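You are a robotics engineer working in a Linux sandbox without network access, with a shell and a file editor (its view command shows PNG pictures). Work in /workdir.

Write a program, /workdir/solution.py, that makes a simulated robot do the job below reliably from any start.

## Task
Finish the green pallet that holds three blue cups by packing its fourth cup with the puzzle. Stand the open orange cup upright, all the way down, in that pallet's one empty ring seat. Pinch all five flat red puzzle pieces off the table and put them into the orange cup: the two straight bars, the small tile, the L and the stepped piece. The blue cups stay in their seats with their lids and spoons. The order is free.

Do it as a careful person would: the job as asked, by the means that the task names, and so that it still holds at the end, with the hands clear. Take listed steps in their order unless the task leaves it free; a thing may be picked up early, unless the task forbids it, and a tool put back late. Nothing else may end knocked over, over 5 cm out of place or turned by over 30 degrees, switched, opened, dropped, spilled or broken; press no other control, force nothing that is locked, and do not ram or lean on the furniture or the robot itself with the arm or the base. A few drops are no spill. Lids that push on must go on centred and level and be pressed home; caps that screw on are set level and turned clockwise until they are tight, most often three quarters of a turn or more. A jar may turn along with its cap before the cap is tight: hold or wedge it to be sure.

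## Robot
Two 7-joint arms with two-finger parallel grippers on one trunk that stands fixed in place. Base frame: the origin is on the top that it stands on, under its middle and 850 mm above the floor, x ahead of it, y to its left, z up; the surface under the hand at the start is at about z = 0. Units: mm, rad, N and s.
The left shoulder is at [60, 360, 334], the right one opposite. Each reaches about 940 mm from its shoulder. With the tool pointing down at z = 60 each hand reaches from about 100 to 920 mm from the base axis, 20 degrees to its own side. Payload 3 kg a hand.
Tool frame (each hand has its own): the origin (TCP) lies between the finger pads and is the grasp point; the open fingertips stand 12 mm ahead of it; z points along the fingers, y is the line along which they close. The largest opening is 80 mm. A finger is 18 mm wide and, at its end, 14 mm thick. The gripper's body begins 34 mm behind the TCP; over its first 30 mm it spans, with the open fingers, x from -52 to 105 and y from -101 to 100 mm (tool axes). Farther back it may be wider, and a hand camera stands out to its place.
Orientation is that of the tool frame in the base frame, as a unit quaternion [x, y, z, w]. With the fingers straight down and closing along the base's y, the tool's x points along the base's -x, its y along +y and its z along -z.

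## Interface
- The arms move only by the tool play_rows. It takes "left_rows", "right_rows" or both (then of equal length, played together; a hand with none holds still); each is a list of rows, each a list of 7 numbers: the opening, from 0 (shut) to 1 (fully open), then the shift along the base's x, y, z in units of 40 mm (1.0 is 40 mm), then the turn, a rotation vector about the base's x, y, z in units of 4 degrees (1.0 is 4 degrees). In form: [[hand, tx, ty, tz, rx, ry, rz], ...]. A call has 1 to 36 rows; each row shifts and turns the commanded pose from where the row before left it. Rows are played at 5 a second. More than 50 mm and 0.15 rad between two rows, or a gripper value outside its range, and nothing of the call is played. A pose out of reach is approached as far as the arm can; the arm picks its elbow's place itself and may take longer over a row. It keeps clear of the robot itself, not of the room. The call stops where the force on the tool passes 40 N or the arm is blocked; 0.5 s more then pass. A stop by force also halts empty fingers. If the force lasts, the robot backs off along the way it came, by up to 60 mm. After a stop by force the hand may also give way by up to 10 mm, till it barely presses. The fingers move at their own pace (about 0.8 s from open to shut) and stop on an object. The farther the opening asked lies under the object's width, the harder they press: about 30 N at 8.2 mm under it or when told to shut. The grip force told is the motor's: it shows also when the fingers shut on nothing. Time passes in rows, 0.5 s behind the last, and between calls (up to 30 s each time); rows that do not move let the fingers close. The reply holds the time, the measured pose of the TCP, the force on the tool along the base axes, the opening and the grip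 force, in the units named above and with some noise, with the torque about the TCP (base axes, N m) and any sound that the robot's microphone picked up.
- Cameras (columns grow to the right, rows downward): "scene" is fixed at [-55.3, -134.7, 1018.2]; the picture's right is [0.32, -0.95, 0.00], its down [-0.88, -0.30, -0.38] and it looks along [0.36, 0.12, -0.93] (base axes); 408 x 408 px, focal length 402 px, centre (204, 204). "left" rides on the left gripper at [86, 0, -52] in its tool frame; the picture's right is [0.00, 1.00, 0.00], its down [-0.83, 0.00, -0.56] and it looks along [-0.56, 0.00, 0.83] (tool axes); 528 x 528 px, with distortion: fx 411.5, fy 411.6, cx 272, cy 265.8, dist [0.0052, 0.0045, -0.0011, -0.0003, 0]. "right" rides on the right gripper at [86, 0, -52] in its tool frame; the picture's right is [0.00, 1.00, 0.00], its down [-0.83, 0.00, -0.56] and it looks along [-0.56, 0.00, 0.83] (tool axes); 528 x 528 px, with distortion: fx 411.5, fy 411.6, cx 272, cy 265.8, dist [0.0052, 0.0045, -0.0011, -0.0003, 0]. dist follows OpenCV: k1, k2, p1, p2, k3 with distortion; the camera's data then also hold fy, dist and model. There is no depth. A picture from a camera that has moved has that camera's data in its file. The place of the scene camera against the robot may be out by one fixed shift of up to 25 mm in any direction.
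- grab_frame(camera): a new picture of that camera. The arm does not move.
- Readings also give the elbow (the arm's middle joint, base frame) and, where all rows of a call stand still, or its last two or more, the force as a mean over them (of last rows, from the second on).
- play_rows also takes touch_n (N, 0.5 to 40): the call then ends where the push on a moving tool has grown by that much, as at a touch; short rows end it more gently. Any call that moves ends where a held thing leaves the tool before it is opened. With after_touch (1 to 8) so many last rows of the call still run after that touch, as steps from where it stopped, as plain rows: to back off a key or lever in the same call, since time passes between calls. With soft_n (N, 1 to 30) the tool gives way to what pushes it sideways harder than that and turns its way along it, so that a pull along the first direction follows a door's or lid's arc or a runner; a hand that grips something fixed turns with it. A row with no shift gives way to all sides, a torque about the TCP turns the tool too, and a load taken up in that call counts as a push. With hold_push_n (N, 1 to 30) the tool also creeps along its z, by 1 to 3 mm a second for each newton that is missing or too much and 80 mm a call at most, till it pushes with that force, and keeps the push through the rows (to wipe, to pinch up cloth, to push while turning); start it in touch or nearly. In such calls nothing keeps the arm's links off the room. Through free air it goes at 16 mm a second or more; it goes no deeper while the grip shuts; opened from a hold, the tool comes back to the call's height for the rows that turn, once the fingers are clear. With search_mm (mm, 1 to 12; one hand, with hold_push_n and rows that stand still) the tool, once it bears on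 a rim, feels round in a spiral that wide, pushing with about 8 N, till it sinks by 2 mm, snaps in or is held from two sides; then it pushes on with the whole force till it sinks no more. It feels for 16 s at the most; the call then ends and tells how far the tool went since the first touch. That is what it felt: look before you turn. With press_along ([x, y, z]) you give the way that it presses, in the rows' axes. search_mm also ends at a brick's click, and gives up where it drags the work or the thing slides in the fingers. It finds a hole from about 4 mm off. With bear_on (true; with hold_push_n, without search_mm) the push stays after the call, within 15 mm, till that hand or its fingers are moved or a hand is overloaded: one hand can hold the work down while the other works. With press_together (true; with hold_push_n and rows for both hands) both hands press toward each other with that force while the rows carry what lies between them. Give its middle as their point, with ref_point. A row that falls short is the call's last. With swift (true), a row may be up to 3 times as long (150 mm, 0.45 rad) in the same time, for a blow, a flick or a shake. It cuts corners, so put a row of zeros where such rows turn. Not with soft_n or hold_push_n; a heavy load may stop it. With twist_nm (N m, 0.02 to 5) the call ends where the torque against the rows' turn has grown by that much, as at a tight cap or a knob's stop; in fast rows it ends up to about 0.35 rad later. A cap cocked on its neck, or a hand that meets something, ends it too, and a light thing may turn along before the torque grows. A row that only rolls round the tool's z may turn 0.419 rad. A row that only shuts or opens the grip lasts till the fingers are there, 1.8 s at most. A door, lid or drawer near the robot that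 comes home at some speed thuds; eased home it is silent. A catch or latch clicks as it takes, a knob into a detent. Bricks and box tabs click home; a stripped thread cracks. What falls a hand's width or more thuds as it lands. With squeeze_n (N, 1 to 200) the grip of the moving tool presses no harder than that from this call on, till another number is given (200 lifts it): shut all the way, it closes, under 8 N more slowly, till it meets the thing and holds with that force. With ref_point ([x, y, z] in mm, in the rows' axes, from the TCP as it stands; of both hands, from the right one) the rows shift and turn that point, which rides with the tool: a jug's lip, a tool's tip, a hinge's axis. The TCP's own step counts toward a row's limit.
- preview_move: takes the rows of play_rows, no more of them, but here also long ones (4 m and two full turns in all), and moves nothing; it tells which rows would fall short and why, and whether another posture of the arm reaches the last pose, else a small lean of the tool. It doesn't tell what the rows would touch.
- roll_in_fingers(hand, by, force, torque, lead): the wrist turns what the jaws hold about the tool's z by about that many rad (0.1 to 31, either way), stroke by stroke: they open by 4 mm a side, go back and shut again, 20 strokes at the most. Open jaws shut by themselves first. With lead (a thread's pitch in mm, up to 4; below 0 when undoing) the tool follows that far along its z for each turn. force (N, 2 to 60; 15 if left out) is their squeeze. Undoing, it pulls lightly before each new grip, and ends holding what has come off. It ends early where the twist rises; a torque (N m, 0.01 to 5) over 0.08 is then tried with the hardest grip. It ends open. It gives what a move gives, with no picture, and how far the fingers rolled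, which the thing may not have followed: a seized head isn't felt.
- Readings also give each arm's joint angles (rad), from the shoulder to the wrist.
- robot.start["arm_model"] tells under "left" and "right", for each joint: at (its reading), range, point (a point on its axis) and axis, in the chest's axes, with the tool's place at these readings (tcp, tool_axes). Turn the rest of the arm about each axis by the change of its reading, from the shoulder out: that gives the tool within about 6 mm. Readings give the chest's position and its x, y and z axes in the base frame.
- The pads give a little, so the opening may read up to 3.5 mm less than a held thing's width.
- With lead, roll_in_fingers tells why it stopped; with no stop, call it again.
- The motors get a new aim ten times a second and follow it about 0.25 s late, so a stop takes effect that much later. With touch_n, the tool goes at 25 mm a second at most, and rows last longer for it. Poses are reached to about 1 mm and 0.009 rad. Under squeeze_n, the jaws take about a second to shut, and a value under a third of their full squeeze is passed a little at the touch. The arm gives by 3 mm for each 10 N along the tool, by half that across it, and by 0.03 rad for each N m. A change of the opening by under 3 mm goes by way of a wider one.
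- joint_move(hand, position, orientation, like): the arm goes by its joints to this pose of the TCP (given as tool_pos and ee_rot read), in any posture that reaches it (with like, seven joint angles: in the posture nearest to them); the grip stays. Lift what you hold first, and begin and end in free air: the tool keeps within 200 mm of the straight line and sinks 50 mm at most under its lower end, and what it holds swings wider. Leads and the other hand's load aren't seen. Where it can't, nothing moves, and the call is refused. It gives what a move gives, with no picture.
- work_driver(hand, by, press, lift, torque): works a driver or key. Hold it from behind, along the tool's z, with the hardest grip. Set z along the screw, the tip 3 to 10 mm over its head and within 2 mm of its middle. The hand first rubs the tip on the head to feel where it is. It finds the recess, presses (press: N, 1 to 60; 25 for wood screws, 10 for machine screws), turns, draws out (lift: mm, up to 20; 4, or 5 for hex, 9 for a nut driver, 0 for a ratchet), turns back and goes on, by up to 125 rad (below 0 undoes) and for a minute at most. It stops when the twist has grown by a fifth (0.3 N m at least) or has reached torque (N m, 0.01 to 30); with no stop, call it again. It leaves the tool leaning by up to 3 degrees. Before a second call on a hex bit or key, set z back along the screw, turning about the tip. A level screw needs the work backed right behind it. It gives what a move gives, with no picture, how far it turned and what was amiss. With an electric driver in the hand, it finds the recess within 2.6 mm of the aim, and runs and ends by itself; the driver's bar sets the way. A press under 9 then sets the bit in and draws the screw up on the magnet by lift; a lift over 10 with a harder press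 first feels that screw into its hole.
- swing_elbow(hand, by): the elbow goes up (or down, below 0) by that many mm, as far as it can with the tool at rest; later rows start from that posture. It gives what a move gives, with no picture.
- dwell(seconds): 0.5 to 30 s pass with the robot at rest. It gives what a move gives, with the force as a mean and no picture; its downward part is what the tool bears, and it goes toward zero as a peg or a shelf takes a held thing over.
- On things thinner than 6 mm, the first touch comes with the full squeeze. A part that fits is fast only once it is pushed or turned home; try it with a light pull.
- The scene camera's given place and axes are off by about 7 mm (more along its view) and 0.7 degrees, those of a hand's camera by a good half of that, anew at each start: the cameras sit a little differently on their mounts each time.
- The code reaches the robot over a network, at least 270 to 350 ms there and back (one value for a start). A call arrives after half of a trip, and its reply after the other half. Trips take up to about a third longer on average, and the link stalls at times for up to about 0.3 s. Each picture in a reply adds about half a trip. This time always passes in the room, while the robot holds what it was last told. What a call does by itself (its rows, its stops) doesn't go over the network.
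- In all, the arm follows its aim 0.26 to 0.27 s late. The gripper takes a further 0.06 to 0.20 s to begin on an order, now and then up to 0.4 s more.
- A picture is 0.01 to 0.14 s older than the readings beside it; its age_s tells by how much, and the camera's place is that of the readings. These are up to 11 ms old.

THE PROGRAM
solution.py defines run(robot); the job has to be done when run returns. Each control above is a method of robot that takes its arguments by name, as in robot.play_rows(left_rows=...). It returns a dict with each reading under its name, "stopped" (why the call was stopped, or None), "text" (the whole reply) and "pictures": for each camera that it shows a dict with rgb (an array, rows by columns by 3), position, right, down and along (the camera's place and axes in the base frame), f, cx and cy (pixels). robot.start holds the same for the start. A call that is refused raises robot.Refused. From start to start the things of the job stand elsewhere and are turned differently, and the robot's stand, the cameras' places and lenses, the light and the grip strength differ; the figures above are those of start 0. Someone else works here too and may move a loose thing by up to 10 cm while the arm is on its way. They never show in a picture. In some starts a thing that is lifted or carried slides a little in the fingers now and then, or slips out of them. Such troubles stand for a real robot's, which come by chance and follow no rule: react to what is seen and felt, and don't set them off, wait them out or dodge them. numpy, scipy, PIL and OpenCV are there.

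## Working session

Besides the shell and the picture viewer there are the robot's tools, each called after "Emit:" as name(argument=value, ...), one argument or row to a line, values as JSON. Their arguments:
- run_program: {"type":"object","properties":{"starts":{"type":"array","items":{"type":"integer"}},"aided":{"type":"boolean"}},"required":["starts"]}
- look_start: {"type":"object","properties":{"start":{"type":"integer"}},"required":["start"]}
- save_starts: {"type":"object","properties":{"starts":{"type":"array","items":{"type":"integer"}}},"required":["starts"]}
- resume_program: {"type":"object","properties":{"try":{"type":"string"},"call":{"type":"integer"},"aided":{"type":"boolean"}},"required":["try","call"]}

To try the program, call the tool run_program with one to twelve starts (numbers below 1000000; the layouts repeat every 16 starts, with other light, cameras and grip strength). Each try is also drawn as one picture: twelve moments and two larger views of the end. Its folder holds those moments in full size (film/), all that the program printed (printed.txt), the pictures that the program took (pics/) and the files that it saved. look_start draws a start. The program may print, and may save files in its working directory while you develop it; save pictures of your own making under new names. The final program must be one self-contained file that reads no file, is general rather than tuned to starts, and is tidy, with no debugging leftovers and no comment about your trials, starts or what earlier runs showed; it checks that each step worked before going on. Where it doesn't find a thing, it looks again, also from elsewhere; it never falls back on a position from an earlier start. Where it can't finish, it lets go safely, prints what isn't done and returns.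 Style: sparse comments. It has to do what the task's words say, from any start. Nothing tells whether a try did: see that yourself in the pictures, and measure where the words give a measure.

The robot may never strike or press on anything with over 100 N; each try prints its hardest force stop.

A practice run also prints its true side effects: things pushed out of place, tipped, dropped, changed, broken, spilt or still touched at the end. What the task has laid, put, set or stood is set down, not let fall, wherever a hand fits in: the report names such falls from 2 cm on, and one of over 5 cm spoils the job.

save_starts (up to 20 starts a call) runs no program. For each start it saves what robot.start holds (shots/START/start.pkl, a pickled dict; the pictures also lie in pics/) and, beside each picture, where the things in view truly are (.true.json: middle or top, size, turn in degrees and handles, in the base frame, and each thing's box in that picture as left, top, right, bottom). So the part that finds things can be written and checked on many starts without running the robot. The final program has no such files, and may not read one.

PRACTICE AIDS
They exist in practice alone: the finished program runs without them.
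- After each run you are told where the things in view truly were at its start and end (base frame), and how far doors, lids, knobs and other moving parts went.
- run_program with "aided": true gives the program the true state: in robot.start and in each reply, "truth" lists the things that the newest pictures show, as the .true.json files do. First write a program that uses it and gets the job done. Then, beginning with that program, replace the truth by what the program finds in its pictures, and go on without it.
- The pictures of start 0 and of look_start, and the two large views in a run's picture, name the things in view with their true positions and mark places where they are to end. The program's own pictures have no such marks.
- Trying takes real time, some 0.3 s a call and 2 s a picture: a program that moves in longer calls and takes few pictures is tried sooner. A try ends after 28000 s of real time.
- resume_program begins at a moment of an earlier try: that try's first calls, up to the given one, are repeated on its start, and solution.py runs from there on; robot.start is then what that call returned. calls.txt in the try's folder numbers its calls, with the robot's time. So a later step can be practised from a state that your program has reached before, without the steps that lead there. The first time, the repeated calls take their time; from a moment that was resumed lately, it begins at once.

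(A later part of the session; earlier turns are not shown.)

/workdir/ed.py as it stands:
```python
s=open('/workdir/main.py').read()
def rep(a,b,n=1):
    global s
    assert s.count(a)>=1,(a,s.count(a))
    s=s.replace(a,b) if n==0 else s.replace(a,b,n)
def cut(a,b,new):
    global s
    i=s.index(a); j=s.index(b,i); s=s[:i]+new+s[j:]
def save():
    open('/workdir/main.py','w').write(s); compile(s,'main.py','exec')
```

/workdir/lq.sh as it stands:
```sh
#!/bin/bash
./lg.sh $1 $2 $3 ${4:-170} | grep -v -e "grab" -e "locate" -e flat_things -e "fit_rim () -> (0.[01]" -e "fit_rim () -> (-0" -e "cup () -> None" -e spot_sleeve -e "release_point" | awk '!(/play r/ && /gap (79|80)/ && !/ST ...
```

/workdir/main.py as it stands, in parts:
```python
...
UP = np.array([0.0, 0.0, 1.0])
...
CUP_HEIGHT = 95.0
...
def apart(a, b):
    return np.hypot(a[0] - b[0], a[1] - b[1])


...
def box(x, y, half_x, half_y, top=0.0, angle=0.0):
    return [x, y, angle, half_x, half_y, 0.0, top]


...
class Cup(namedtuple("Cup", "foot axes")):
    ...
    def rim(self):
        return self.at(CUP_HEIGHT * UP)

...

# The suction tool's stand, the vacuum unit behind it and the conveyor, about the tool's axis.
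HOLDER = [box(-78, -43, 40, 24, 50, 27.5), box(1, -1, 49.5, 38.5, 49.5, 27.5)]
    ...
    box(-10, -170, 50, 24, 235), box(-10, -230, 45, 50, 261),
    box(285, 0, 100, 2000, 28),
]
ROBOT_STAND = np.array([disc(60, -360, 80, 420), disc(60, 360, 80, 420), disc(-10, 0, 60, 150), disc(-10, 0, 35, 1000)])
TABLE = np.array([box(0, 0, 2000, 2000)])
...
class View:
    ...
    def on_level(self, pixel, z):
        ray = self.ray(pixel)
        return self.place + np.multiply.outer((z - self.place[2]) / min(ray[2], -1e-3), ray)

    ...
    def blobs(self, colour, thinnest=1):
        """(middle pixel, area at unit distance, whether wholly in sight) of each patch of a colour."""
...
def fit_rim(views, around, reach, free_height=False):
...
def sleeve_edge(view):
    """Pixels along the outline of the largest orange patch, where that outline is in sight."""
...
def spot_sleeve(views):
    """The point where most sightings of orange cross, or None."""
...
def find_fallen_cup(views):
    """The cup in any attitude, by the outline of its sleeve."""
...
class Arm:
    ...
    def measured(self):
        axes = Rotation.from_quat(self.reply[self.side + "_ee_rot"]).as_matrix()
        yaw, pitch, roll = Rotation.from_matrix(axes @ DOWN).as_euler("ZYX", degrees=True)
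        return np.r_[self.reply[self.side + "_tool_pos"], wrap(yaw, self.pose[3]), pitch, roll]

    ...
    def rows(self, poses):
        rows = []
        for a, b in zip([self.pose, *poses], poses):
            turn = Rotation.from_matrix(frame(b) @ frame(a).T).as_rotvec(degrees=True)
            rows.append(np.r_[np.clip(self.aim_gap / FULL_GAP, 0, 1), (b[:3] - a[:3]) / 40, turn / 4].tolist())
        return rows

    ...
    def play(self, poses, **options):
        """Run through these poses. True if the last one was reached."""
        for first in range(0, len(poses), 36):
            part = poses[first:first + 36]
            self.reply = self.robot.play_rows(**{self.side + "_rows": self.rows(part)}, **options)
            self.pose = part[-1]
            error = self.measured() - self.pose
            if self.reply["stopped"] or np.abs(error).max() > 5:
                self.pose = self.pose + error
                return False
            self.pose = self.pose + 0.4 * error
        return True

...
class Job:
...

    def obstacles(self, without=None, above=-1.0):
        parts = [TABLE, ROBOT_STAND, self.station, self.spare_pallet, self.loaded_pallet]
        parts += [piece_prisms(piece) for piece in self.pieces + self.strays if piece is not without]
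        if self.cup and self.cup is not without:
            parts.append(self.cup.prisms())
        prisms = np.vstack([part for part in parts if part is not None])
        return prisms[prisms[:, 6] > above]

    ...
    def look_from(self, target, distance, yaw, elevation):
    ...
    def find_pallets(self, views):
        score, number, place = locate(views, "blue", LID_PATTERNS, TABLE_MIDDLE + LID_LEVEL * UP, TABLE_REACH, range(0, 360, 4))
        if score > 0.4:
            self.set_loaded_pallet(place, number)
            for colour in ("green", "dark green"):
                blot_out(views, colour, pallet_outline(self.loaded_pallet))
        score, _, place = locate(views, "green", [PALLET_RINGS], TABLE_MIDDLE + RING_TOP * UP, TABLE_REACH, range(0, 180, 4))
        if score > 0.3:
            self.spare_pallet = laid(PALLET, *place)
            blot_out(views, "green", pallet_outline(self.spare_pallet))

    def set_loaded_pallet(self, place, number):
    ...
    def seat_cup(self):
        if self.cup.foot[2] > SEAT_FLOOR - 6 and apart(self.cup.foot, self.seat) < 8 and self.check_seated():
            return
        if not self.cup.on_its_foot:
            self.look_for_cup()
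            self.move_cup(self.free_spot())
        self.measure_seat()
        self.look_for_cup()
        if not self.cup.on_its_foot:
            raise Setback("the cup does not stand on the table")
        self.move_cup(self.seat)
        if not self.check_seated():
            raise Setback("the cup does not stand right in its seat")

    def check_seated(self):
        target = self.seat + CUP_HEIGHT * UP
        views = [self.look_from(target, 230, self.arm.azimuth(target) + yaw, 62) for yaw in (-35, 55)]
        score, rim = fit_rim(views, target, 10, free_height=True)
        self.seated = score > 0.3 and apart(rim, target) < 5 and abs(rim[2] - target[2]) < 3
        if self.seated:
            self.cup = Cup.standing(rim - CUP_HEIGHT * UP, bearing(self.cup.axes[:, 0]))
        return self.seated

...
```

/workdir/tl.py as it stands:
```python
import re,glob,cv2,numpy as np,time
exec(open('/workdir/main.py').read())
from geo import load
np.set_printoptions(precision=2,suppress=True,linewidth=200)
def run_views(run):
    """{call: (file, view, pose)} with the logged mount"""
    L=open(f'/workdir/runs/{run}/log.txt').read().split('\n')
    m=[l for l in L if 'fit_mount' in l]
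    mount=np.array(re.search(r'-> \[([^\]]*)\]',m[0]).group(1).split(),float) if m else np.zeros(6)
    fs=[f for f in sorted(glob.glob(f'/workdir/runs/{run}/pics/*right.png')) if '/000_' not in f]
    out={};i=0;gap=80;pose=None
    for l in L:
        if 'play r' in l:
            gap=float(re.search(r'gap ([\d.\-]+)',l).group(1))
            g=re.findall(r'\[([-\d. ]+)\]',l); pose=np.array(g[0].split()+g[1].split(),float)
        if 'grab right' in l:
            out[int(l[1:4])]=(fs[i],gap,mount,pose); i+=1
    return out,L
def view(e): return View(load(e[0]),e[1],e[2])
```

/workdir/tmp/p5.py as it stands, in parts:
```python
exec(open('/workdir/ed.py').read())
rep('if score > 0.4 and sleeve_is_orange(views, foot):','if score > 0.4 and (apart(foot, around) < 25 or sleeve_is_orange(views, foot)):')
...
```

```bash
cd /workdir; sed -n '/^\[143 /,/^\[186 /p' runs/016_start101/log.txt | grep -v -e grab -e "play r" -e preview | cut -c1-220 | head -50; echo; for s in 100 101 102 103 104 105 106 107 108 109 110 111; do echo == $s $(grep -B3 "   check_seated" runs/016_start$s/log.txt | grep -o "fit_rim.*" | head -4 | sed 's/cpu.*//; s/fit_rim () ->//' | tr '\n' ' '); done
```

```text
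[143   349s  475r] >> held_piece
[143   349s  475r]    locate (red) -> (0.00, 0, [ 249.37 -195.24   41.  ]) cpu 0.1
[143   349s  475r]    held_piece () -> None cpu 0.1
[143   349s  475r]    put_in_cup () -> None cpu 1.3
[143   349s  475r] >> survey
[162   382s  527r]    locate (blue) -> (0.80, 0, [326.26 186.27  -0.  ]) cpu 2.6
[162   382s  528r]    locate (green) -> (0.54, 0, [ 251.06 -553.77    0.  ]) cpu 0.9
[162   382s  528r]    flat_things (red) -> () cpu 0.0
[162   382s  528r]    flat_things (green) -> ([ 146.04 -129.79    3.  ]) cpu 0.0
[162   382s  529r]    locate (green) -> (0.87, 1, [ 146.52 -129.76   89.9 ]) cpu 1.0
[162   382s  529r]    fit_piece () -> (0.87, Piece(tile 146.5 -129.8 0.0 yaw 89.9)) cpu 1.0
[162   382s  529r]    survey () -> None cpu 5.8
[162   382s  529r] >> check_seated
[166   397s  550r]    fit_rim () -> (0.70, [330.42 189.83 125.13]) cpu 0.3
[166   397s  550r]    check_seated () -> False cpu 0.6
[166   397s  550r] >> seat_cup
[166   397s  550r] >> check_seated
[170   406s  563r]    fit_rim () -> (0.70, [330.91 190.48 124.25]) cpu 0.4
[170   406s  563r]    check_seated () -> False cpu 0.7
[174   413s  573r]    fit_rim () -> (0.19, [318.65 180.73  95.  ]) cpu 0.1
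[174   413s  573r]    fit_rim () -> (0.01, [335.32 325.37  95.  ]) cpu 0.1
[174   413s  573r]    fit_rim () -> (0.00, [463.   207.47  95.  ]) cpu 0.1
[174   413s  573r]    fit_rim () -> (0.00, [326.22 292.13  95.  ]) cpu 0.1
[174   413s  573r]    find_standing_cup () -> None cpu 0.4
[174   413s  573r]    fit_rim () -> (0.57, [331.08 191.15 122.  ]) cpu 0.1
[174   413s  573r]    fit_rim () -> (0.17, [315.23 177.4  122.  ]) cpu 0.1
[174   413s  573r]    fit_rim () -> (0.17, [315.23 177.4  122.  ]) cpu 0.0
[174   413s  573r]    fit_rim () -> (0.17, [315.23 177.4  122.  ]) cpu 0.1
[174   413s  573r]    find_standing_cup () -> Cup([331.1 191.2  27. ] axis [0. 0. 1.] loop [-0.67  0.74  0.  ] tilt 0.0) cpu 0.3
[174   413s  573r] >> free_spot
[174   413s  573r]    free_spot () -> [314.36  47.06   0.  ] cpu 0.0
[174   413s  573r] >> move_cup
[174   413s  573r] >> hover_over_cup
[177   423s  586r]    fit_held_cup () -> None cpu 0.0
[177   423s  586r]    hover_over_cup () -> ([319.47 155.42 110.   162.     0.    -7.97], [304.64  10.77  83.   165.     0.    -7.97]) cpu 1.7
[177   423s  586r] >> grip_cup
[179   431s  595r]    grip_cup () -> None cpu 0.0
[181   436s  608r] >> lower_cup
[182   436s  610r]    fit_held_cup () -> Cup([313.6  44.8 111.4] axis [0.01 0.01 1.  ] loop [-0.71  0.71 -0.  ] tilt 0.9) cpu 0.1

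== 100 (0.83, [452.7 88.1 123.93]) (0.74, [452.5 87.92 124.27]) (0.75, [452.37 87.9 124.61]) (0.75, [452.51 87.76 124.52])
== 101 (0.84, [330.51 190.11 124.08]) (0.70, [330.42 189.83 125.13]) (0.70, [330.91 190.48 124.25]) (0.70, [331.56 191.1 124.12])
== 102 (0.84, [454.73 244.32 124.08]) (0.73, [455. 244.9 124.35]) (0.72, [454.96 244.75 124.28]) (0.72, [453.34 245.65 124.12])
== 103 (0.83, [451.59 232.28 124.12]) (0.71, [451.81 232.45 124.34]) (0.72, [451.95 232.32 124.01]) (0.74, [453.46 232.22 123.93])
== 104 (0.86, [399.04 142.03 123.93]) (0.73, [399.17 142.46 123.75]) (0.73, [399.02 142.11 124.26]) (0.73, [398.49 140.82 123.89])
== 105 (0.82, [365.87 142.03 123.82]) (0.71, [366.16 142.3 123.95]) (0.71, [366.07 142.16 124. ]) (0.70, [364.64 141.39 124.01])
== 106 (0.83, [454.91 127.56 124.24]) (0.70, [455. 127.03 124.46]) (0.70, [455.07 127.01 124.19]) (0.70, [454.35 126.9 124.7 ])
== 107 (0.82, [454.13 121.76 123.73])
== 108 (0.85, [346.27 141.51 123.84]) (0.72, [346.83 141.47 124.04]) (0.73, [346.81 141.32 124.48]) (0.72, [346.87 141.41 123.8 ])
== 109 (0.83, [402.6 90.71 123.91]) (0.70, [402.68 90.45 124.57])
== 110 (0.87, [453.38 234. 124.2 ]) (0.75, [452.4 235.27 124.32]) (0.74, [452.09 235.36 124.08]) (0.73, [452.72 234.59 124.19])
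== 111 (0.83, [451.71 70.83 123.37]) (0.70, [452.07 70.83 123.69])
```

```bash
cd /workdir; cat lg.sh; for s in 100 108; do echo == $s; grep -n "play r" runs/016_start$s/log.txt | wc -l;  grep -n -e ">>" -e "!!" runs/016_start$s/log.txt | awk '{print $1,$2,$5,$6,$7}' | tr '\n' ';' | sed -E 's/[0-9]+:\[ ?//g' | cut -c1-10; done; cat runs/016_start100/printed.txt; sed -n '112,117p' runs/016_start104/calls.txt | cut -c1-300
```

```text
#!/bin/bash
# compact log view: lg.sh run from to
sed -E 's/ q \[[^]]*\]//; s/\{.touch_n.: ([0-9.]+)\}/T\1/; s/\{.squeeze_n.: [0-9.]+\}/SQ/; s/ +/ /g; s/ cpu 0\.[0-9]//; s/\(right hand\): //; s/the force on the tool changed by as much.*/touch/' runs/$1/log.txt | grep -v -e '>> ' -e 'locate (red' | awk -v a=$2 -v b=$3 '{n=$0; sub(/^\[ */,"",n); n=n+0; if(n>=a&&n<=b)print}' | cut -c1-${4:-190}
== 100
179
1 >> surve
== 108
194
1 >> surve
Setback: a move ended early (None)
Done: the cup is seated and holds the five red pieces.
112 282.4 s play_rows
113 284.3 s play_rows
114 291.3 s play_rows
115 298.1 s play_rows
116 304.4 s play_rows
117 306.1 s play_rows
```

```bash
cd /workdir; for s in 100 108; do echo == $s; grep -A12 "   choose_pinch" runs/016_start$s/log.txt | awk '/choose_pinch \(\)/{c=$0; getline; p=$0; getline; if ($0 !~ /grab/ && $0 !~ /play r/) {print c; print p; print $0} else if ($0 ~ /play r/) {q=$0; getline; if ($0 !~ /grab/) {print c; print p; print q; print $0}}}' | cut -c1-330; done
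```

```text
== 100
[104   266s  379r]    choose_pinch () -> (Pinch([ 537.55 -530.78   14.68  -90.08  -25.      0.  ] gap 38.6 w 17.0), ([441.38  94.21 185.88 153.72   0.09  -0.02], [447.79  54.01 180.15 137.47  -1.58  -0.02], [454.21  13.81 174.43 121.21  -3.26  -0.02], [460.62 -26.39 168.7  104.96  -4.93  -0.02], [467.03 -66.59 162.98  88.71  -6.
[105   277s  386r] play r 36  [ 515.8 -375.8  119.5] [-35.9 -19.3  -0.3] F [0.4, -1.3, -0.5] gap 38.4 q [-0.06  0.13 -0.06  2.62 -1.02  0.18  1.5 ] 
[106   281s  390r] play r 12  [ 532.5 -511.5   55.1] [-90.4 -25.    0.3] F [-0.6, 0.0, 0.3] gap 38.4 q [ 0.22  0.45 -0.48  2.39 -0.74  0.34  2.08] 
[106   281s  390r] >> survey
== 108
[ 77   187s  266r]    choose_pinch () -> (Pinch([ 286.64 -173.28   13.26  104.94    9.      0.  ] gap 38.0 w 24.0), ([347.81 141.26 186.02 125.26  -0.04   0.02], [340.77 103.83 175.27 122.72   1.09   0.02], [333.72  66.4  164.52 120.18   2.22   0.02], [326.68  28.97 153.76 117.64   3.35   0.01], [319.63  -8.47 143.01 115.1    4.
[ 78   192s  269r] play r 11  [ 284.1 -171.7   63. ] [105.1   9.2  -0.1] F [-0.2, 0.6, -0.5] gap 37.5 q [ 0.33  0.04  0.29  2.95 -0.68  0.26 -0.55] 
[ 78   192s  269r] >> choose_pinch
[ 79   192s  270r]    choose_pinch () -> (Pinch([ 531.71 -471.4    13.26   32.45    9.      0.  ] gap 43.0 w 29.0), ([ 298.08 -157.4   100.    105.08    9.18   -0.09], [ 324.8  -191.8   100.     97.01    9.16   -0.08], [ 351.52 -226.21  100.     88.94    9.14   -0.07], [ 378.24 -260.61  100.     80.87    9.12   -0.06], [ 404.97 
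[ 80   197s  273r] play r 21  [ 541.4 -459.    71.1] [32.3  8.8  0.3] F [-0.2, 0.5, -1.0] gap 42.5 q [-0.04  0.37 -0.14  2.33 -0.09  0.56 -0.65] 
[ 80   197s  273r] >> choose_pinch
```

```bash
cd /workdir; grep -n "!!" runs/016_start111/log.txt runs/016_start108/log.txt | cut -c1-150; ./lq.sh 016_start111 27 44 200 | head -40
```

```text
runs/016_start111/log.txt:88:[ 45   116s  183r] !! grip_cup the cup's wall did not come between the fingers
runs/016_start111/log.txt:89:[ 45   116s  183r] !! move_cup the cup's wall did not come between the fingers
runs/016_start111/log.txt:90:[ 45   116s  183r] !! seat_cup the cup's wall did not come between the fingers
runs/016_start108/log.txt:283:[132   319s  434r] !! pick_piece the piece is not squarely between the fingers
30 measure_seat () -> None
38 fit_rim () -> (0.79, [288.3 -91.78 95. ])
38 find_standing_cup () -> Cup([288.3 -91.8 0. ] axis [0. 0. 1.] loop [-0.93 -0.36 0. ] tilt 0.0)
39 preview every row is in reach
40 play r 15 [ 326.9 -109.7 156.8] [65.9 -0.1 7.7] gap 32.4 
41 hover_over_cup () -> ([ 322.62 -107.06 83. 66. 0. 7.97], [472.3 38.92 110. 30. 0. 7.97])
42 play r 21 T2.0 [ 322.1 -107.5 82.6] [65.9 -0.1 7.7] gap 32.4 
43 play r 3 SQ [ 322. -107.6 82.4] [65.9 -0.2 8.2] gap 0.0 
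44 play r 3 SQ [ 322. -107.6 82.4] [65.9 -0.2 8.2] gap 32.2 
```

```bash
cd /workdir; sed -n 70,140p runs/016_start111/log.txt | grep -v -e "grab" -e "gap 80" -e "gap 79" | cut -c1-200 | grep -e fit_rim -e find_standing -e hover_over_cup | head; ./lq.sh 016_start108 122 133 200 | cut -c1-200; python3 -c "
from tl import *
V,L=run_views('016_start111'); print([(k,v[0]) for k,v in V.items() if 36<k<46])
V,L=run_views('016_start108'); print([(k,v[0]) for k,v in V.items() if 120<k<133])"
```

```text
[ 38    97s  165r]    fit_rim () -> (0.79, [288.3  -91.78  95.  ]) cpu 0.1
[ 38    97s  165r]    fit_rim () -> (0.05, [407.88   4.25  95.  ]) cpu 0.1
[ 38    97s  165r]    fit_rim () -> (0.05, [426.54  41.26  95.  ]) cpu 0.2
[ 38    97s  165r]    fit_rim () -> (0.04, [370.55  27.48  95.  ]) cpu 0.1
[ 38    97s  165r]    find_standing_cup () -> Cup([288.3 -91.8   0. ] axis [0. 0. 1.] loop [-0.93 -0.36  0.  ] tilt 0.0) cpu 0.5
[ 38    97s  165r] >> hover_over_cup
[ 41   104s  174r]    hover_over_cup () -> ([ 322.62 -107.06   83.     66.      0.      7.97], [472.3   38.92 110.    30.     0.     7.97]) cpu 1.0
[ 64   148s  224r]    fit_rim () -> (0.72, [ 297.87 -162.47   95.  ]) cpu 0.3
[ 64   148s  224r]    fit_rim () -> (0.04, [ 216.   -645.53   95.  ]) cpu 0.2
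[ 64   148s  224r]    fit_rim () -> (0.04, [ 208.42 -551.23   95.  ]) cpu 0.3
122 play r 20 T2.5 [348.8 138.7 112.4] [125. -0.1 0.1] gap 23.1 
123 play r 3 SQ [348.8 138.7 112.5] [125. -0.1 0.1] gap 27.8 
124 play r 6 [348.9 141. 187.5] [125.5 -0.1 0.1] gap 27.8 
125 held_piece () -> None
126 preview every row is in reach
126 choose_pinch () -> (Pinch([ 531.61 -471.35 13.26 32.14 9. 0. ] gap 43.0 w 29.0), ([348.58 140.14 186.5 125.36 -0.04 0.02], [361.24 99.66 180.74 119.15 0.56 0.02], [373.9 59.18 174.97 1
127 play r 18 [ 537.1 -468. 68. ] [32.3 9.1 -0. ] gap 43.1 
128 fit_piece () -> (0.91, Piece(stepped piece 539.6 -466.2 0.0 yaw 212.4))
129 play r 18 T3.0 [ 533.2 -470.7 15.1] [32.3 9.1 -0. ] gap 43.1 
130 play r 1 T3.0 [ 533.3 -470.7 15.3] [32.3 9. -0. ] gap 43.1 
131 play r 3 SQ [ 533.3 -470.7 15.1] [32.3 9. -0. ] gap 0.2 
132 play r 3 SQ [ 533.3 -470.7 15.1] [32.3 9. -0. ] gap 43.2 
132 !! pick_piece the piece is not squarely between the fingers
133 play r 4 [ 539.8 -464.5 69.8] [32.2 9. -0.1] gap 43.2 
[(38, '/workdir/runs/016_start111/pics/050_right.png'), (41, '/workdir/runs/016_start111/pics/054_right.png')]
[(121, '/workdir/runs/016_start108/pics/150_right.png'), (125, '/workdir/runs/016_start108/pics/154_right.png'), (128, '/workdir/runs/016_start108/pics/157_right.png')]
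```

```bash
cd /workdir; cat > tmp/p1.py <<'E'
exec(open('/workdir/ed.py').read())
rep('''            self.pose = part[-1]
            error = self.measured() - self.pose
''','''            self.pose = part[-1]
            if not self.reply["stopped"] and np.abs(self.measured() - self.pose).max() > 3:
                self.reply = self.robot.play_rows(**{self.side + "_rows": self.rows([self.pose] * 3)})
            error = self.measured() - self.pose
''')
rep('''    box(285, 0, 100, 2000, 28),
''','''    box(-885, 0, 1000, 2000), box(150, 0, 35, 2000, -8), box(285, 0, 100, 2000, 28),
''')
rep('# The suction tool\'s stand, the vacuum unit behind it and the conveyor, about the tool\'s axis.','# The suction tool\'s stand, the vacuum unit, the table, its duct and the conveyor, about the tool\'s axis.')
rep('''        parts = [TABLE, ROBOT_STAND, self.station, self.spare_pallet, self.loaded_pallet]
''','''        parts = [ROBOT_STAND, TABLE if self.station is None else self.station, self.spare_pallet, self.loaded_pallet]
''')
rep('''    def obstacles(self, without=None, above=-1.0):''','''    def obstacles(self, without=None, above=-np.inf):''')
rep('''        if score > 0.4:
            self.set_loaded_pallet(place, number)
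            for colour''','''        if score > 0.4 and (self.seat is None or apart(place, self.seat) > 12):
            self.set_loaded_pallet(place, number)
        if self.seat is not None:
            for colour''')
rep('''        target = self.seat + CUP_HEIGHT * UP
        views = [self.look_from(target, 230''','''        target = self.seat + (CUP_HEIGHT + 2) * UP
        views = [self.look_from(target, 230''')
rep('''        score, rim = fit_rim(views, target, 10, free_height=True)
        self.seated = score > 0.3 and apart(rim, target) < 5 and abs(rim[2] - target[2]) < 3
''','''        score, rim = fit_rim(views, target, 12, free_height=True)
        self.seated = score > 0.3 and apart(rim, target) < 12 and abs(rim[2] - target[2]) < 3
''')
rep('apart(self.cup.foot, self.seat) < 8 and','apart(self.cup.foot, self.seat) < 12 and')
save()
E
python3 tmp/p1.py; for s in 101 102 103 105 107 110; do echo == $s; python3 - <<E
import re
L=open('runs/016_start$s/log.txt').read().split('\n')
for i,l in enumerate(L):
    if 'left the tool' in l and 'play r' in l:
        pk=[x for x in L[:i] if 'pick_piece ()' in x or 'grip_cup ()' in x]
        print(l[:75]); print('   pick',pk[-1][22:100] if pk else None)
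        j=[k for k in range(i,len(L)) if '>> survey' in L[k]][0]
        k=[k for k in range(j,len(L)) if '   survey ()' in L[k]][0]
        print('   then',[re.search(r'Piece\(.*?\)',x).group(0) for x in L[j:k] if 'fit_piece' in x])
E
done
```

```text
== 101
[ 97   241s  328r] play r 26  [310.2 -91.2 134.1] [31.1 21.1 -0.2] F [-0.1,
   pick pick_piece () -> [ 208.88 -299.91   16.63   12.98   35.     -0.17] cpu 0.0
   then ['Piece(L 264.2 -187.7 0.0 yaw 65.8)', 'Piece(tile 145.7 -129.5 0.0 yaw 90.0)']
== 102
[ 97   255s  329r] play r 32  [506.1  19.1 152. ] [51.   0.2 -0.2] F [-1.1,
   pick pick_piece () -> [ 587.3  -334.92   13.65   19.12   -0.01    0.09] cpu 0.0
   then ['Piece(tile 527.5 -67.1 0.0 yaw 224.3)', 'Piece(tile 270.2 -74.4 0.0 yaw 90.0)']
== 103
[110   283s  364r] play r 31  [414.6 105.1 165.1] [60.9  8.9  0. ] F [-0.5,
   pick pick_piece () -> [ 210.78 -326.05   16.77   30.11   34.96    0.01] cpu 0.0
   then ['Piece(L 400.8 -26.9 0.0 yaw 23.5)', 'Piece(tile 270.1 -87.5 0.0 yaw 90.0)']
== 105
[ 58   141s  217r] play r 16  [445.9 -88.7  63.5] [118.8   0.2  -0.1] F [0.
   pick pick_piece () -> [446.06 -88.75  13.65 118.84   0.15  -0.09] cpu 0.0
   then ['Piece(bar 445.9 -87.2 0.0 yaw 298.6)', 'Piece(tile 181.6 -179.8 0.0 yaw 270.0)']
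== 107
[ 87   219s  313r] play r 6  [ 259.2 -253.9   64. ] [79.2 35.  -0. ] F [-0.
   pick pick_piece () -> [ 418.58 -249.14   13.66  130.73   -0.04   -0.08] cpu 0.0
   then ['Piece(bar 518.7 -460.7 0.0 yaw 293.3)', 'Piece(stepped piece 663.3 -658.8 -7.0 yaw 274.2)', 'Piece(tile 255.2 -270.0 0.0 yaw 253.7)', 'Piece(tile 270.5 -196.9 0.0 yaw 90.0)', 'Piece(bar 515.1 -534.2 78.0 yaw 209.7)', 'Piece(bar 517.9 -582.3 58.0 yaw 328.6)']
[128   321s  445r] play r 32  [ 504.  -330.6  118.7] [-55.5  -7.3  -0.1] F 
   pick pick_piece () -> [ 519.59 -460.83   14.7   -66.82   -8.98    0.12] cpu 0.0
   then ['Piece(bar 514.5 -416.9 0.0 yaw 298.5)', 'Piece(stepped piece 663.2 -659.1 -7.0 yaw 274.0)', 'Piece(tile 270.4 -197.6 0.0 yaw 89.9)', 'Piece(bar 512.4 -532.4 97.0 yaw 209.0)', 'Piece(bar 524.4 -562.3 0.0 yaw 198.4)']
== 110
[ 71   174s  249r] play r 34  [454.  -96.2 140.4] [128.9  -0.2  -0.2] F [-0
   pick pick_piece () -> [ 451.63 -381.13   13.82  101.36    0.18    0.08] cpu 0.0
   then ['Piece(bar 455.0 -179.1 0.0 yaw 310.4)', 'Piece(tile 269.7 -85.8 0.0 yaw 90.0)']
```

```bash
cd /workdir; cat mont.py | head -20; for s in 0 14 8 3 2 6 13; do echo == $s; grep -e ">> survey" -e "!!" -e "DROP" runs/015_start$s/log.txt | grep -v -e "!! seat_cup" -e "!! move_cup" | sed -E 's/^\[ *([0-9]+) +[0-9]+s +[0-9]+r\]/\1/' | cut -c1-60 | tr '\n' ';' | cut -c1-900; echo; done
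```

```text
import sys, cv2, numpy as np
def mont(files, out, cols=3, sc=1.0):
    ims=[]
    for f in files:
        im=cv2.imread(f) if isinstance(f,str) else f
        im=cv2.resize(im,(int(528*sc),int(528*sc*im.shape[0]/im.shape[1])),interpolation=cv2.INTER_AREA if sc<1 else cv2.INTER_CUBIC)
        if isinstance(f,str): cv2.putText(im,f.split('/')[-1][:-4],(3,14),0,0.45,(0,255,255),1)
        ims.append(im)
    H=max(i.shape[0] for i in ims)
    ims=[np.pad(i,((0,H-i.shape[0]),(0,0),(0,0))) for i in ims]
    while len(ims)%cols: ims.append(np.zeros_like(ims[0]))
    cv2.imwrite(out,np.vstack([np.hstack(ims[i:i+cols]) for i in range(0,len(ims),cols)]))
if __name__=='__main__':
    mont(sys.argv[4:],sys.argv[1],int(sys.argv[2]),float(sys.argv[3]))
== 0
1 >> survey;40 DROP cup back 68.76050132651336 [199.66  41.9  147.   105;42 >> survey;112 DROP piece back 137.66565611634906 [351.85  36.75 148.35;114 !! put_in_cup dropped on purpose;122 DROP piece back 123.08228282942322 [326.87  26.05 162.51;124 !! put_in_cup dropped on purpose;132 DROP piece back 57.02486279887103 [265.42  56.46 164.46 ;134 !! put_in_cup dropped on purpose;161 >> survey;187 !! pick_piece the fingers touched something above the pi;201 >> survey;254 !! pick_piece the fingers touched something above the pi;255 >> survey;313 >> survey;371 >> survey;429 >> survey;487 >> survey;543 !! pick_piece the piece is not squarely between the fing;

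== 14
1 >> survey;37 !! hover_over_cup the cup is not where it was;37 >> survey;70 DROP cup back 85.92293476992181 [376.65 136.64 147.   165;72 >> survey;122 DROP piece back 102.70164354851616 [452.8  136.68 164.51;124 !! put_in_cup dropped on purpose;132 DROP piece back 115.17614284901101 [453.35 111.3  168.81;134 !! put_in_cup dropped on purpose;143 DROP piece back 40.69174475066507 [462.84 193.58 180.64 ;145 !! put_in_cup dropped on purpose;172 >> survey;211 !! choose_pinch the hand cannot get at the bar;211 !! choose_pinch the hand cannot get at the bar;211 >> survey;230 !! choose_pinch the hand cannot get at the bar;230 >> survey;276 !! choose_pinch the hand cannot get at the bar;276 >> survey;322 !! choose_pinch the hand cannot get at the bar;322 >> survey;368 !! choose_pinch the hand cannot get at the bar;368 >> survey;414 !! choose_pinch the hand cannot get at the bar;414 >> survey;460

== 8
1 >> survey;44 DROP cup back 76.20177047616676 [310.48  94.34 147.    90;46 >> survey;101 !! grip_cup the cup's wall did not come between the fing;101 >> survey;151 DROP piece back 127.8980533603269 [410.07  11.51 162.16 ;153 !! put_in_cup dropped on purpose;161 DROP piece back 71.3288109351428 [415.77  82.09 173.81 1;163 !! put_in_cup dropped on purpose;171 DROP piece back 35.380581082850256 [394.99 103.19 175.97;173 !! put_in_cup dropped on purpose;200 >> survey;227 !! put_in_cup a move ended early (stopped in row 21 (rig;241 !! choose_pinch the hand cannot get at the stepped piece;241 >> survey;273 !! choose_pinch the hand cannot get at the stepped piece;273 >> survey;292 !! choose_pinch the hand cannot get at the stepped piece;292 >> survey;311 !! choose_pinch the hand cannot get at the stepped piece;311 >> survey;330 !! choose_pinch the hand cannot get at the stepped piece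;330 >> su

== 3
1 >> survey;40 DROP cup back 105.16018805918729 [336.68  73.17 147.   14;42 >> survey;118 DROP piece back 54.921817209497625 [408.91 121.59 170.91;120 !! put_in_cup dropped on purpose;128 DROP piece back 129.4133862329437 [403.19  71.12 159.56 ;130 !! put_in_cup dropped on purpose;138 DROP piece back 47.91385476984243 [422.18 148.01 179.01 ;140 !! put_in_cup dropped on purpose;167 >> survey;211 >> survey;

== 2
1 >> survey;44 DROP cup back 95.72741243670932 [377.32 137.92 147.   165;46 >> survey;89 !! hover_over_cup no way to carry the cup was found;89 >> survey;124 !! hover_over_cup no way to carry the cup was found;124 >> survey;159 !! hover_over_cup no way to carry the cup was found;159 >> survey;202 !! hover_over_cup no way to carry the cup was found;202 >> survey;229 !! hover_over_cup no way to carry the cup was found;

== 6
1 >> survey;40 DROP cup back 95.12773457182452 [354.32 165.59 147.   120;42 >> survey;72 !! hover_over_cup a move ended early (None);72 >> survey;107 >> survey;134 !! hover_over_cup no way to carry the cup was found;134 >> survey;161 !! hover_over_cup no way to carry the cup was found;161 >> survey;188 !! hover_over_cup no way to carry the cup was found;

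== 13
1 >> survey;40 DROP cup back 30.808355889317525 [353.36  95.2  147.    6;42 >> survey;61 >> survey;107 >> survey;153 >> survey;199 >> survey;
```

```bash
cd /workdir; ls runs/015_start14/film | head -20; python3 - <<'E'
from tl import *
for r,c in (('015_start0',(183,190)),('015_start14',(200,232)),('015_start8',(235,262)),('015_start2',(66,90)),('015_start6',(125,135)),('015_start13',(85,108))):
    V,L=run_views(r); print(r,[(k,v[0][-13:-10]) for k,v in V.items() if c[0]<=k<=c[1]])
E
```

```text
00_0s.png
01_28s.png
02_92s.png
03_125s.png
04_179s.png
05_267s.png
06_331s.png
07_468s.png
08_587s.png
09_744s.png
10_1055s.png
11_1154s.png
015_start0 [(183, '218'), (186, '221')]
015_start14 [(201, '237'), (205, '241'), (208, '245'), (211, '248'), (214, '252'), (216, '254'), (218, '256'), (220, '258'), (222, '260'), (224, '262'), (226, '264'), (228, '266'), (230, '268')]
015_start8 [(237, '275'), (241, '279'), (244, '283'), (246, '285'), (248, '287'), (250, '289'), (252, '291'), (254, '293'), (256, '295'), (258, '297'), (260, '299')]
015_start2 [(67, '085'), (69, '087'), (71, '089'), (73, '092')]
015_start6 [(126, '153'), (128, '156'), (130, '158'), (132, '160'), (134, '162')]
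015_start13 [(85, '107'), (87, '109'), (89, '112'), (91, '114'), (93, '116'), (95, '119'), (97, '121'), (99, '123'), (101, '126'), (103, '128'), (105, '130'), (107, '133')]
```

```bash
cd /workdir; python3 mont.py tmp/m.png 3 0.8 runs/015_start0/pics/183* runs/015_start0/pics/221_right.png runs/015_start14/pics/262_right.png runs/015_start14/pics/264_right.png runs/015_start8/pics/295_right.png runs/015_start2/pics/092_right.png runs/015_start13/pics/130_right.png 2>&1 | tail -1;  python3 mont.py tmp/m.png 3 0.8 runs/015_start0/pics/221_right.png runs/015_start14/pics/262_right.png runs/015_start8/pics/295_right.png runs/015_start2/pics/092_right.png runs/015_start6/pics/160_right.png runs/015_start13/pics/130_right.png
```

```text
AttributeError: 'NoneType' object has no attribute 'shape'
```

View /workdir/tmp/m.png

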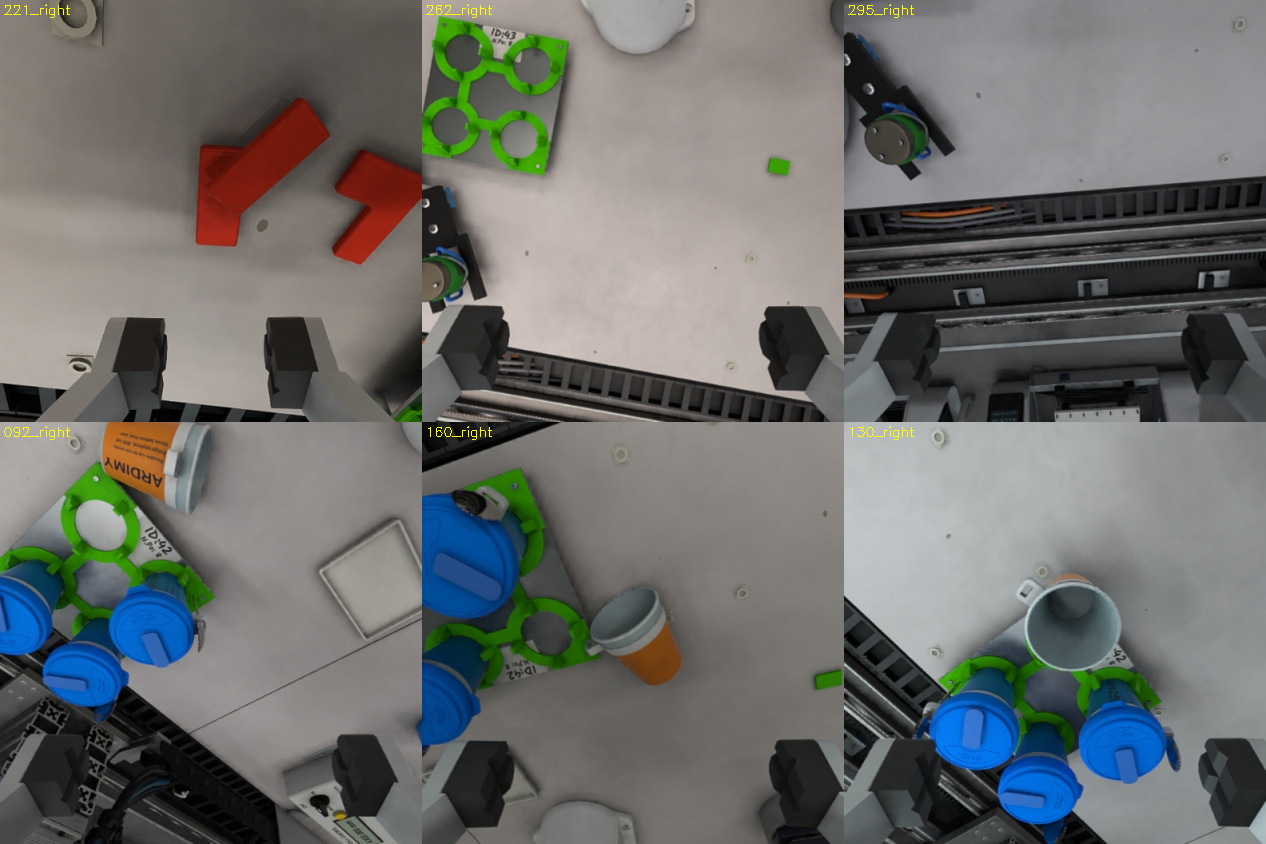

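```bash
cd /workdir; cat > t9.py <<'E'
from tl import *
V,L=run_views('015_start13')
ks=[k for k in V if 62<=k<=107]
vs=[view(V[k]) for k in ks]
m=spot_sleeve(vs); print('spot',m)
for k,v in zip(ks,vs):
    e=sleeve_edge(v)
    if len(e): print(k,V[k][0][-13:-10],len(e),v.on_level(e.mean(axis=0),m[2]) if m is not None else None,[(p.round(),round(a*1e4,1)) for p,a,_ in v.blobs('orange',5)])
print(find_fallen_cup(vs))
E
python3 t9.py; grep -e spot_sleeve -e find_fallen runs/015_start13/log.txt | cut -c1-120 | head; grep -o "cup middle[^;]*" runs/015_start13/printed.txt | head -3
```

```text
spot [ 603.37 -596.9    20.  ]
64 083 67 [ 599.36 -598.     20.  ] [(array([325., 473.]), np.float64(48.3))]
66 085 78 [ 735.69 -855.31   20.  ] [(array([342., 246.]), np.float64(47.1)), (array([226., 412.]), np.float64(72.9)), (array([135., 459.]), np.float64(17.0))]
68 087 62 [ 605.26 -589.77   20.  ] [(array([121., 229.]), np.float64(50.3)), (array([ 22., 341.]), np.float64(17.9))]
83 105 72 [353.67  50.76  20.  ] [(array([112., 293.]), np.float64(18.8))]
93 116 65 [ 603.01 -581.06   20.  ] [(array([341., 429.]), np.float64(40.5))]
95 119 73 [ 735.93 -844.38   20.  ] [(array([214., 236.]), np.float64(50.8)), (array([213., 408.]), np.float64(60.9)), (array([158., 479.]), np.float64(26.0)), (array([152., 511.]), np.float64(13.0))]
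97 121 64 [ 602.5  -614.46   20.  ] [(array([ 15., 262.]), np.float64(23.0)), (array([181., 310.]), np.float64(45.4))]
99 123 67 [ 595.43 -605.67   20.  ] [(array([448., 344.]), np.float64(42.5)), (array([340., 463.]), np.float64(32.0)), (array([196., 495.]), np.float64(17.2))]
103 128 76 [350.11  63.34  20.  ] [(array([233., 227.]), np.float64(18.9))]
None
[ 61   146s  268r]    spot_sleeve () -> [ 602.92 -595.97   20.  ] cpu 0.0
[ 61   146s  270r]    find_fallen_cup () -> None cpu 2.0
[107   254s  433r]    spot_sleeve () -> [ 603.43 -596.89   20.  ] cpu 0.1
[107   254s  437r]    find_fallen_cup () -> None cpu 3.5
[153   369s  635r]    spot_sleeve () -> [ 603.22 -597.33   20.  ] cpu 0.1
[153   369s  639r]    find_fallen_cup () -> None cpu 3.9
[199   487s  835r]    spot_sleeve () -> [ 603.27 -596.69   20.  ] cpu 0.1
[199   487s  855r]    find_fallen_cup () -> None cpu 5.7
[245   607s 1010r]    spot_sleeve () -> [ 603.5  -596.92   20.  ] cpu 0.1
[245   607s 1019r]    find_fallen_cup () -> None cpu 3.9
```

```bash
cd /workdir; python3 - <<'E'
import re,glob
for f in sorted(glob.glob('runs/01[2456]_*/log.txt')):
    L=open(f).read().split('\n'); col=None; seen=set()
    for l in L:
        if 'flat_things (red)' in l: col='red'
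        elif 'flat_things (green)' in l or 'survey ()' in l: col=None
        m=re.search(r'fit_piece \(\) -> \(([-\d.]+), Piece\((.*?) yaw',l)
        if m and col and float(m.group(1))<0.7:
            w=m.group(2).split(); key=tuple(round(float(x)/25) for x in w[-3:-1])
            if key not in seen: seen.add(key); print(f[5:-8],l[1:4],m.group(1),m.group(2))
E
```

```text
015_start3 186 0.26 L 421.6 122.1 0.0
015_start3 257 0.18 bar 421.9 140.3 12.0
```

```bash
cd /workdir; diff tmp/main_v015.py main.py
```

```text
280c280
< # The suction tool's stand, the vacuum unit behind it and the conveyor, about the tool's axis.
---
> # The suction tool's stand, the vacuum unit, the table, its duct and the conveyor, about the tool's axis.
288c288
<     box(285, 0, 100, 2000, 28),
---
>     box(-885, 0, 1000, 2000), box(150, 0, 35, 2000, -8), box(285, 0, 100, 2000, 28),
757a758,759
>             if not self.reply["stopped"] and np.abs(self.measured() - self.pose).max() > 3:
>                 self.reply = self.robot.play_rows(**{self.side + "_rows": self.rows([self.pose] * 3)})
810,811c812,813
<     def obstacles(self, without=None, above=-1.0):
<         parts = [TABLE, ROBOT_STAND, self.station, self.spare_pallet, self.loaded_pallet]
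---
>     def obstacles(self, without=None, above=-np.inf):
>         parts = [ROBOT_STAND, TABLE if self.station is None else self.station, self.spare_pallet, self.loaded_pallet]
865c867
<         if score > 0.4:
---
>         if score > 0.4 and (self.seat is None or apart(place, self.seat) > 12):
866a869
>         if self.seat is not None:
1073c1076
<         if self.cup.foot[2] > SEAT_FLOOR - 6 and apart(self.cup.foot, self.seat) < 8 and self.check_seated():
---
>         if self.cup.foot[2] > SEAT_FLOOR - 6 and apart(self.cup.foot, self.seat) < 12 and self.check_seated():
1087c1090
<         target = self.seat + CUP_HEIGHT * UP
---
>         target = self.seat + (CUP_HEIGHT + 2) * UP
1089,1090c1092,1093
<         score, rim = fit_rim(views, target, 10, free_height=True)
<         self.seated = score > 0.3 and apart(rim, target) < 5 and abs(rim[2] - target[2]) < 3
---
>         score, rim = fit_rim(views, target, 12, free_height=True)
>         self.seated = score > 0.3 and apart(rim, target) < 12 and abs(rim[2] - target[2]) < 3
```

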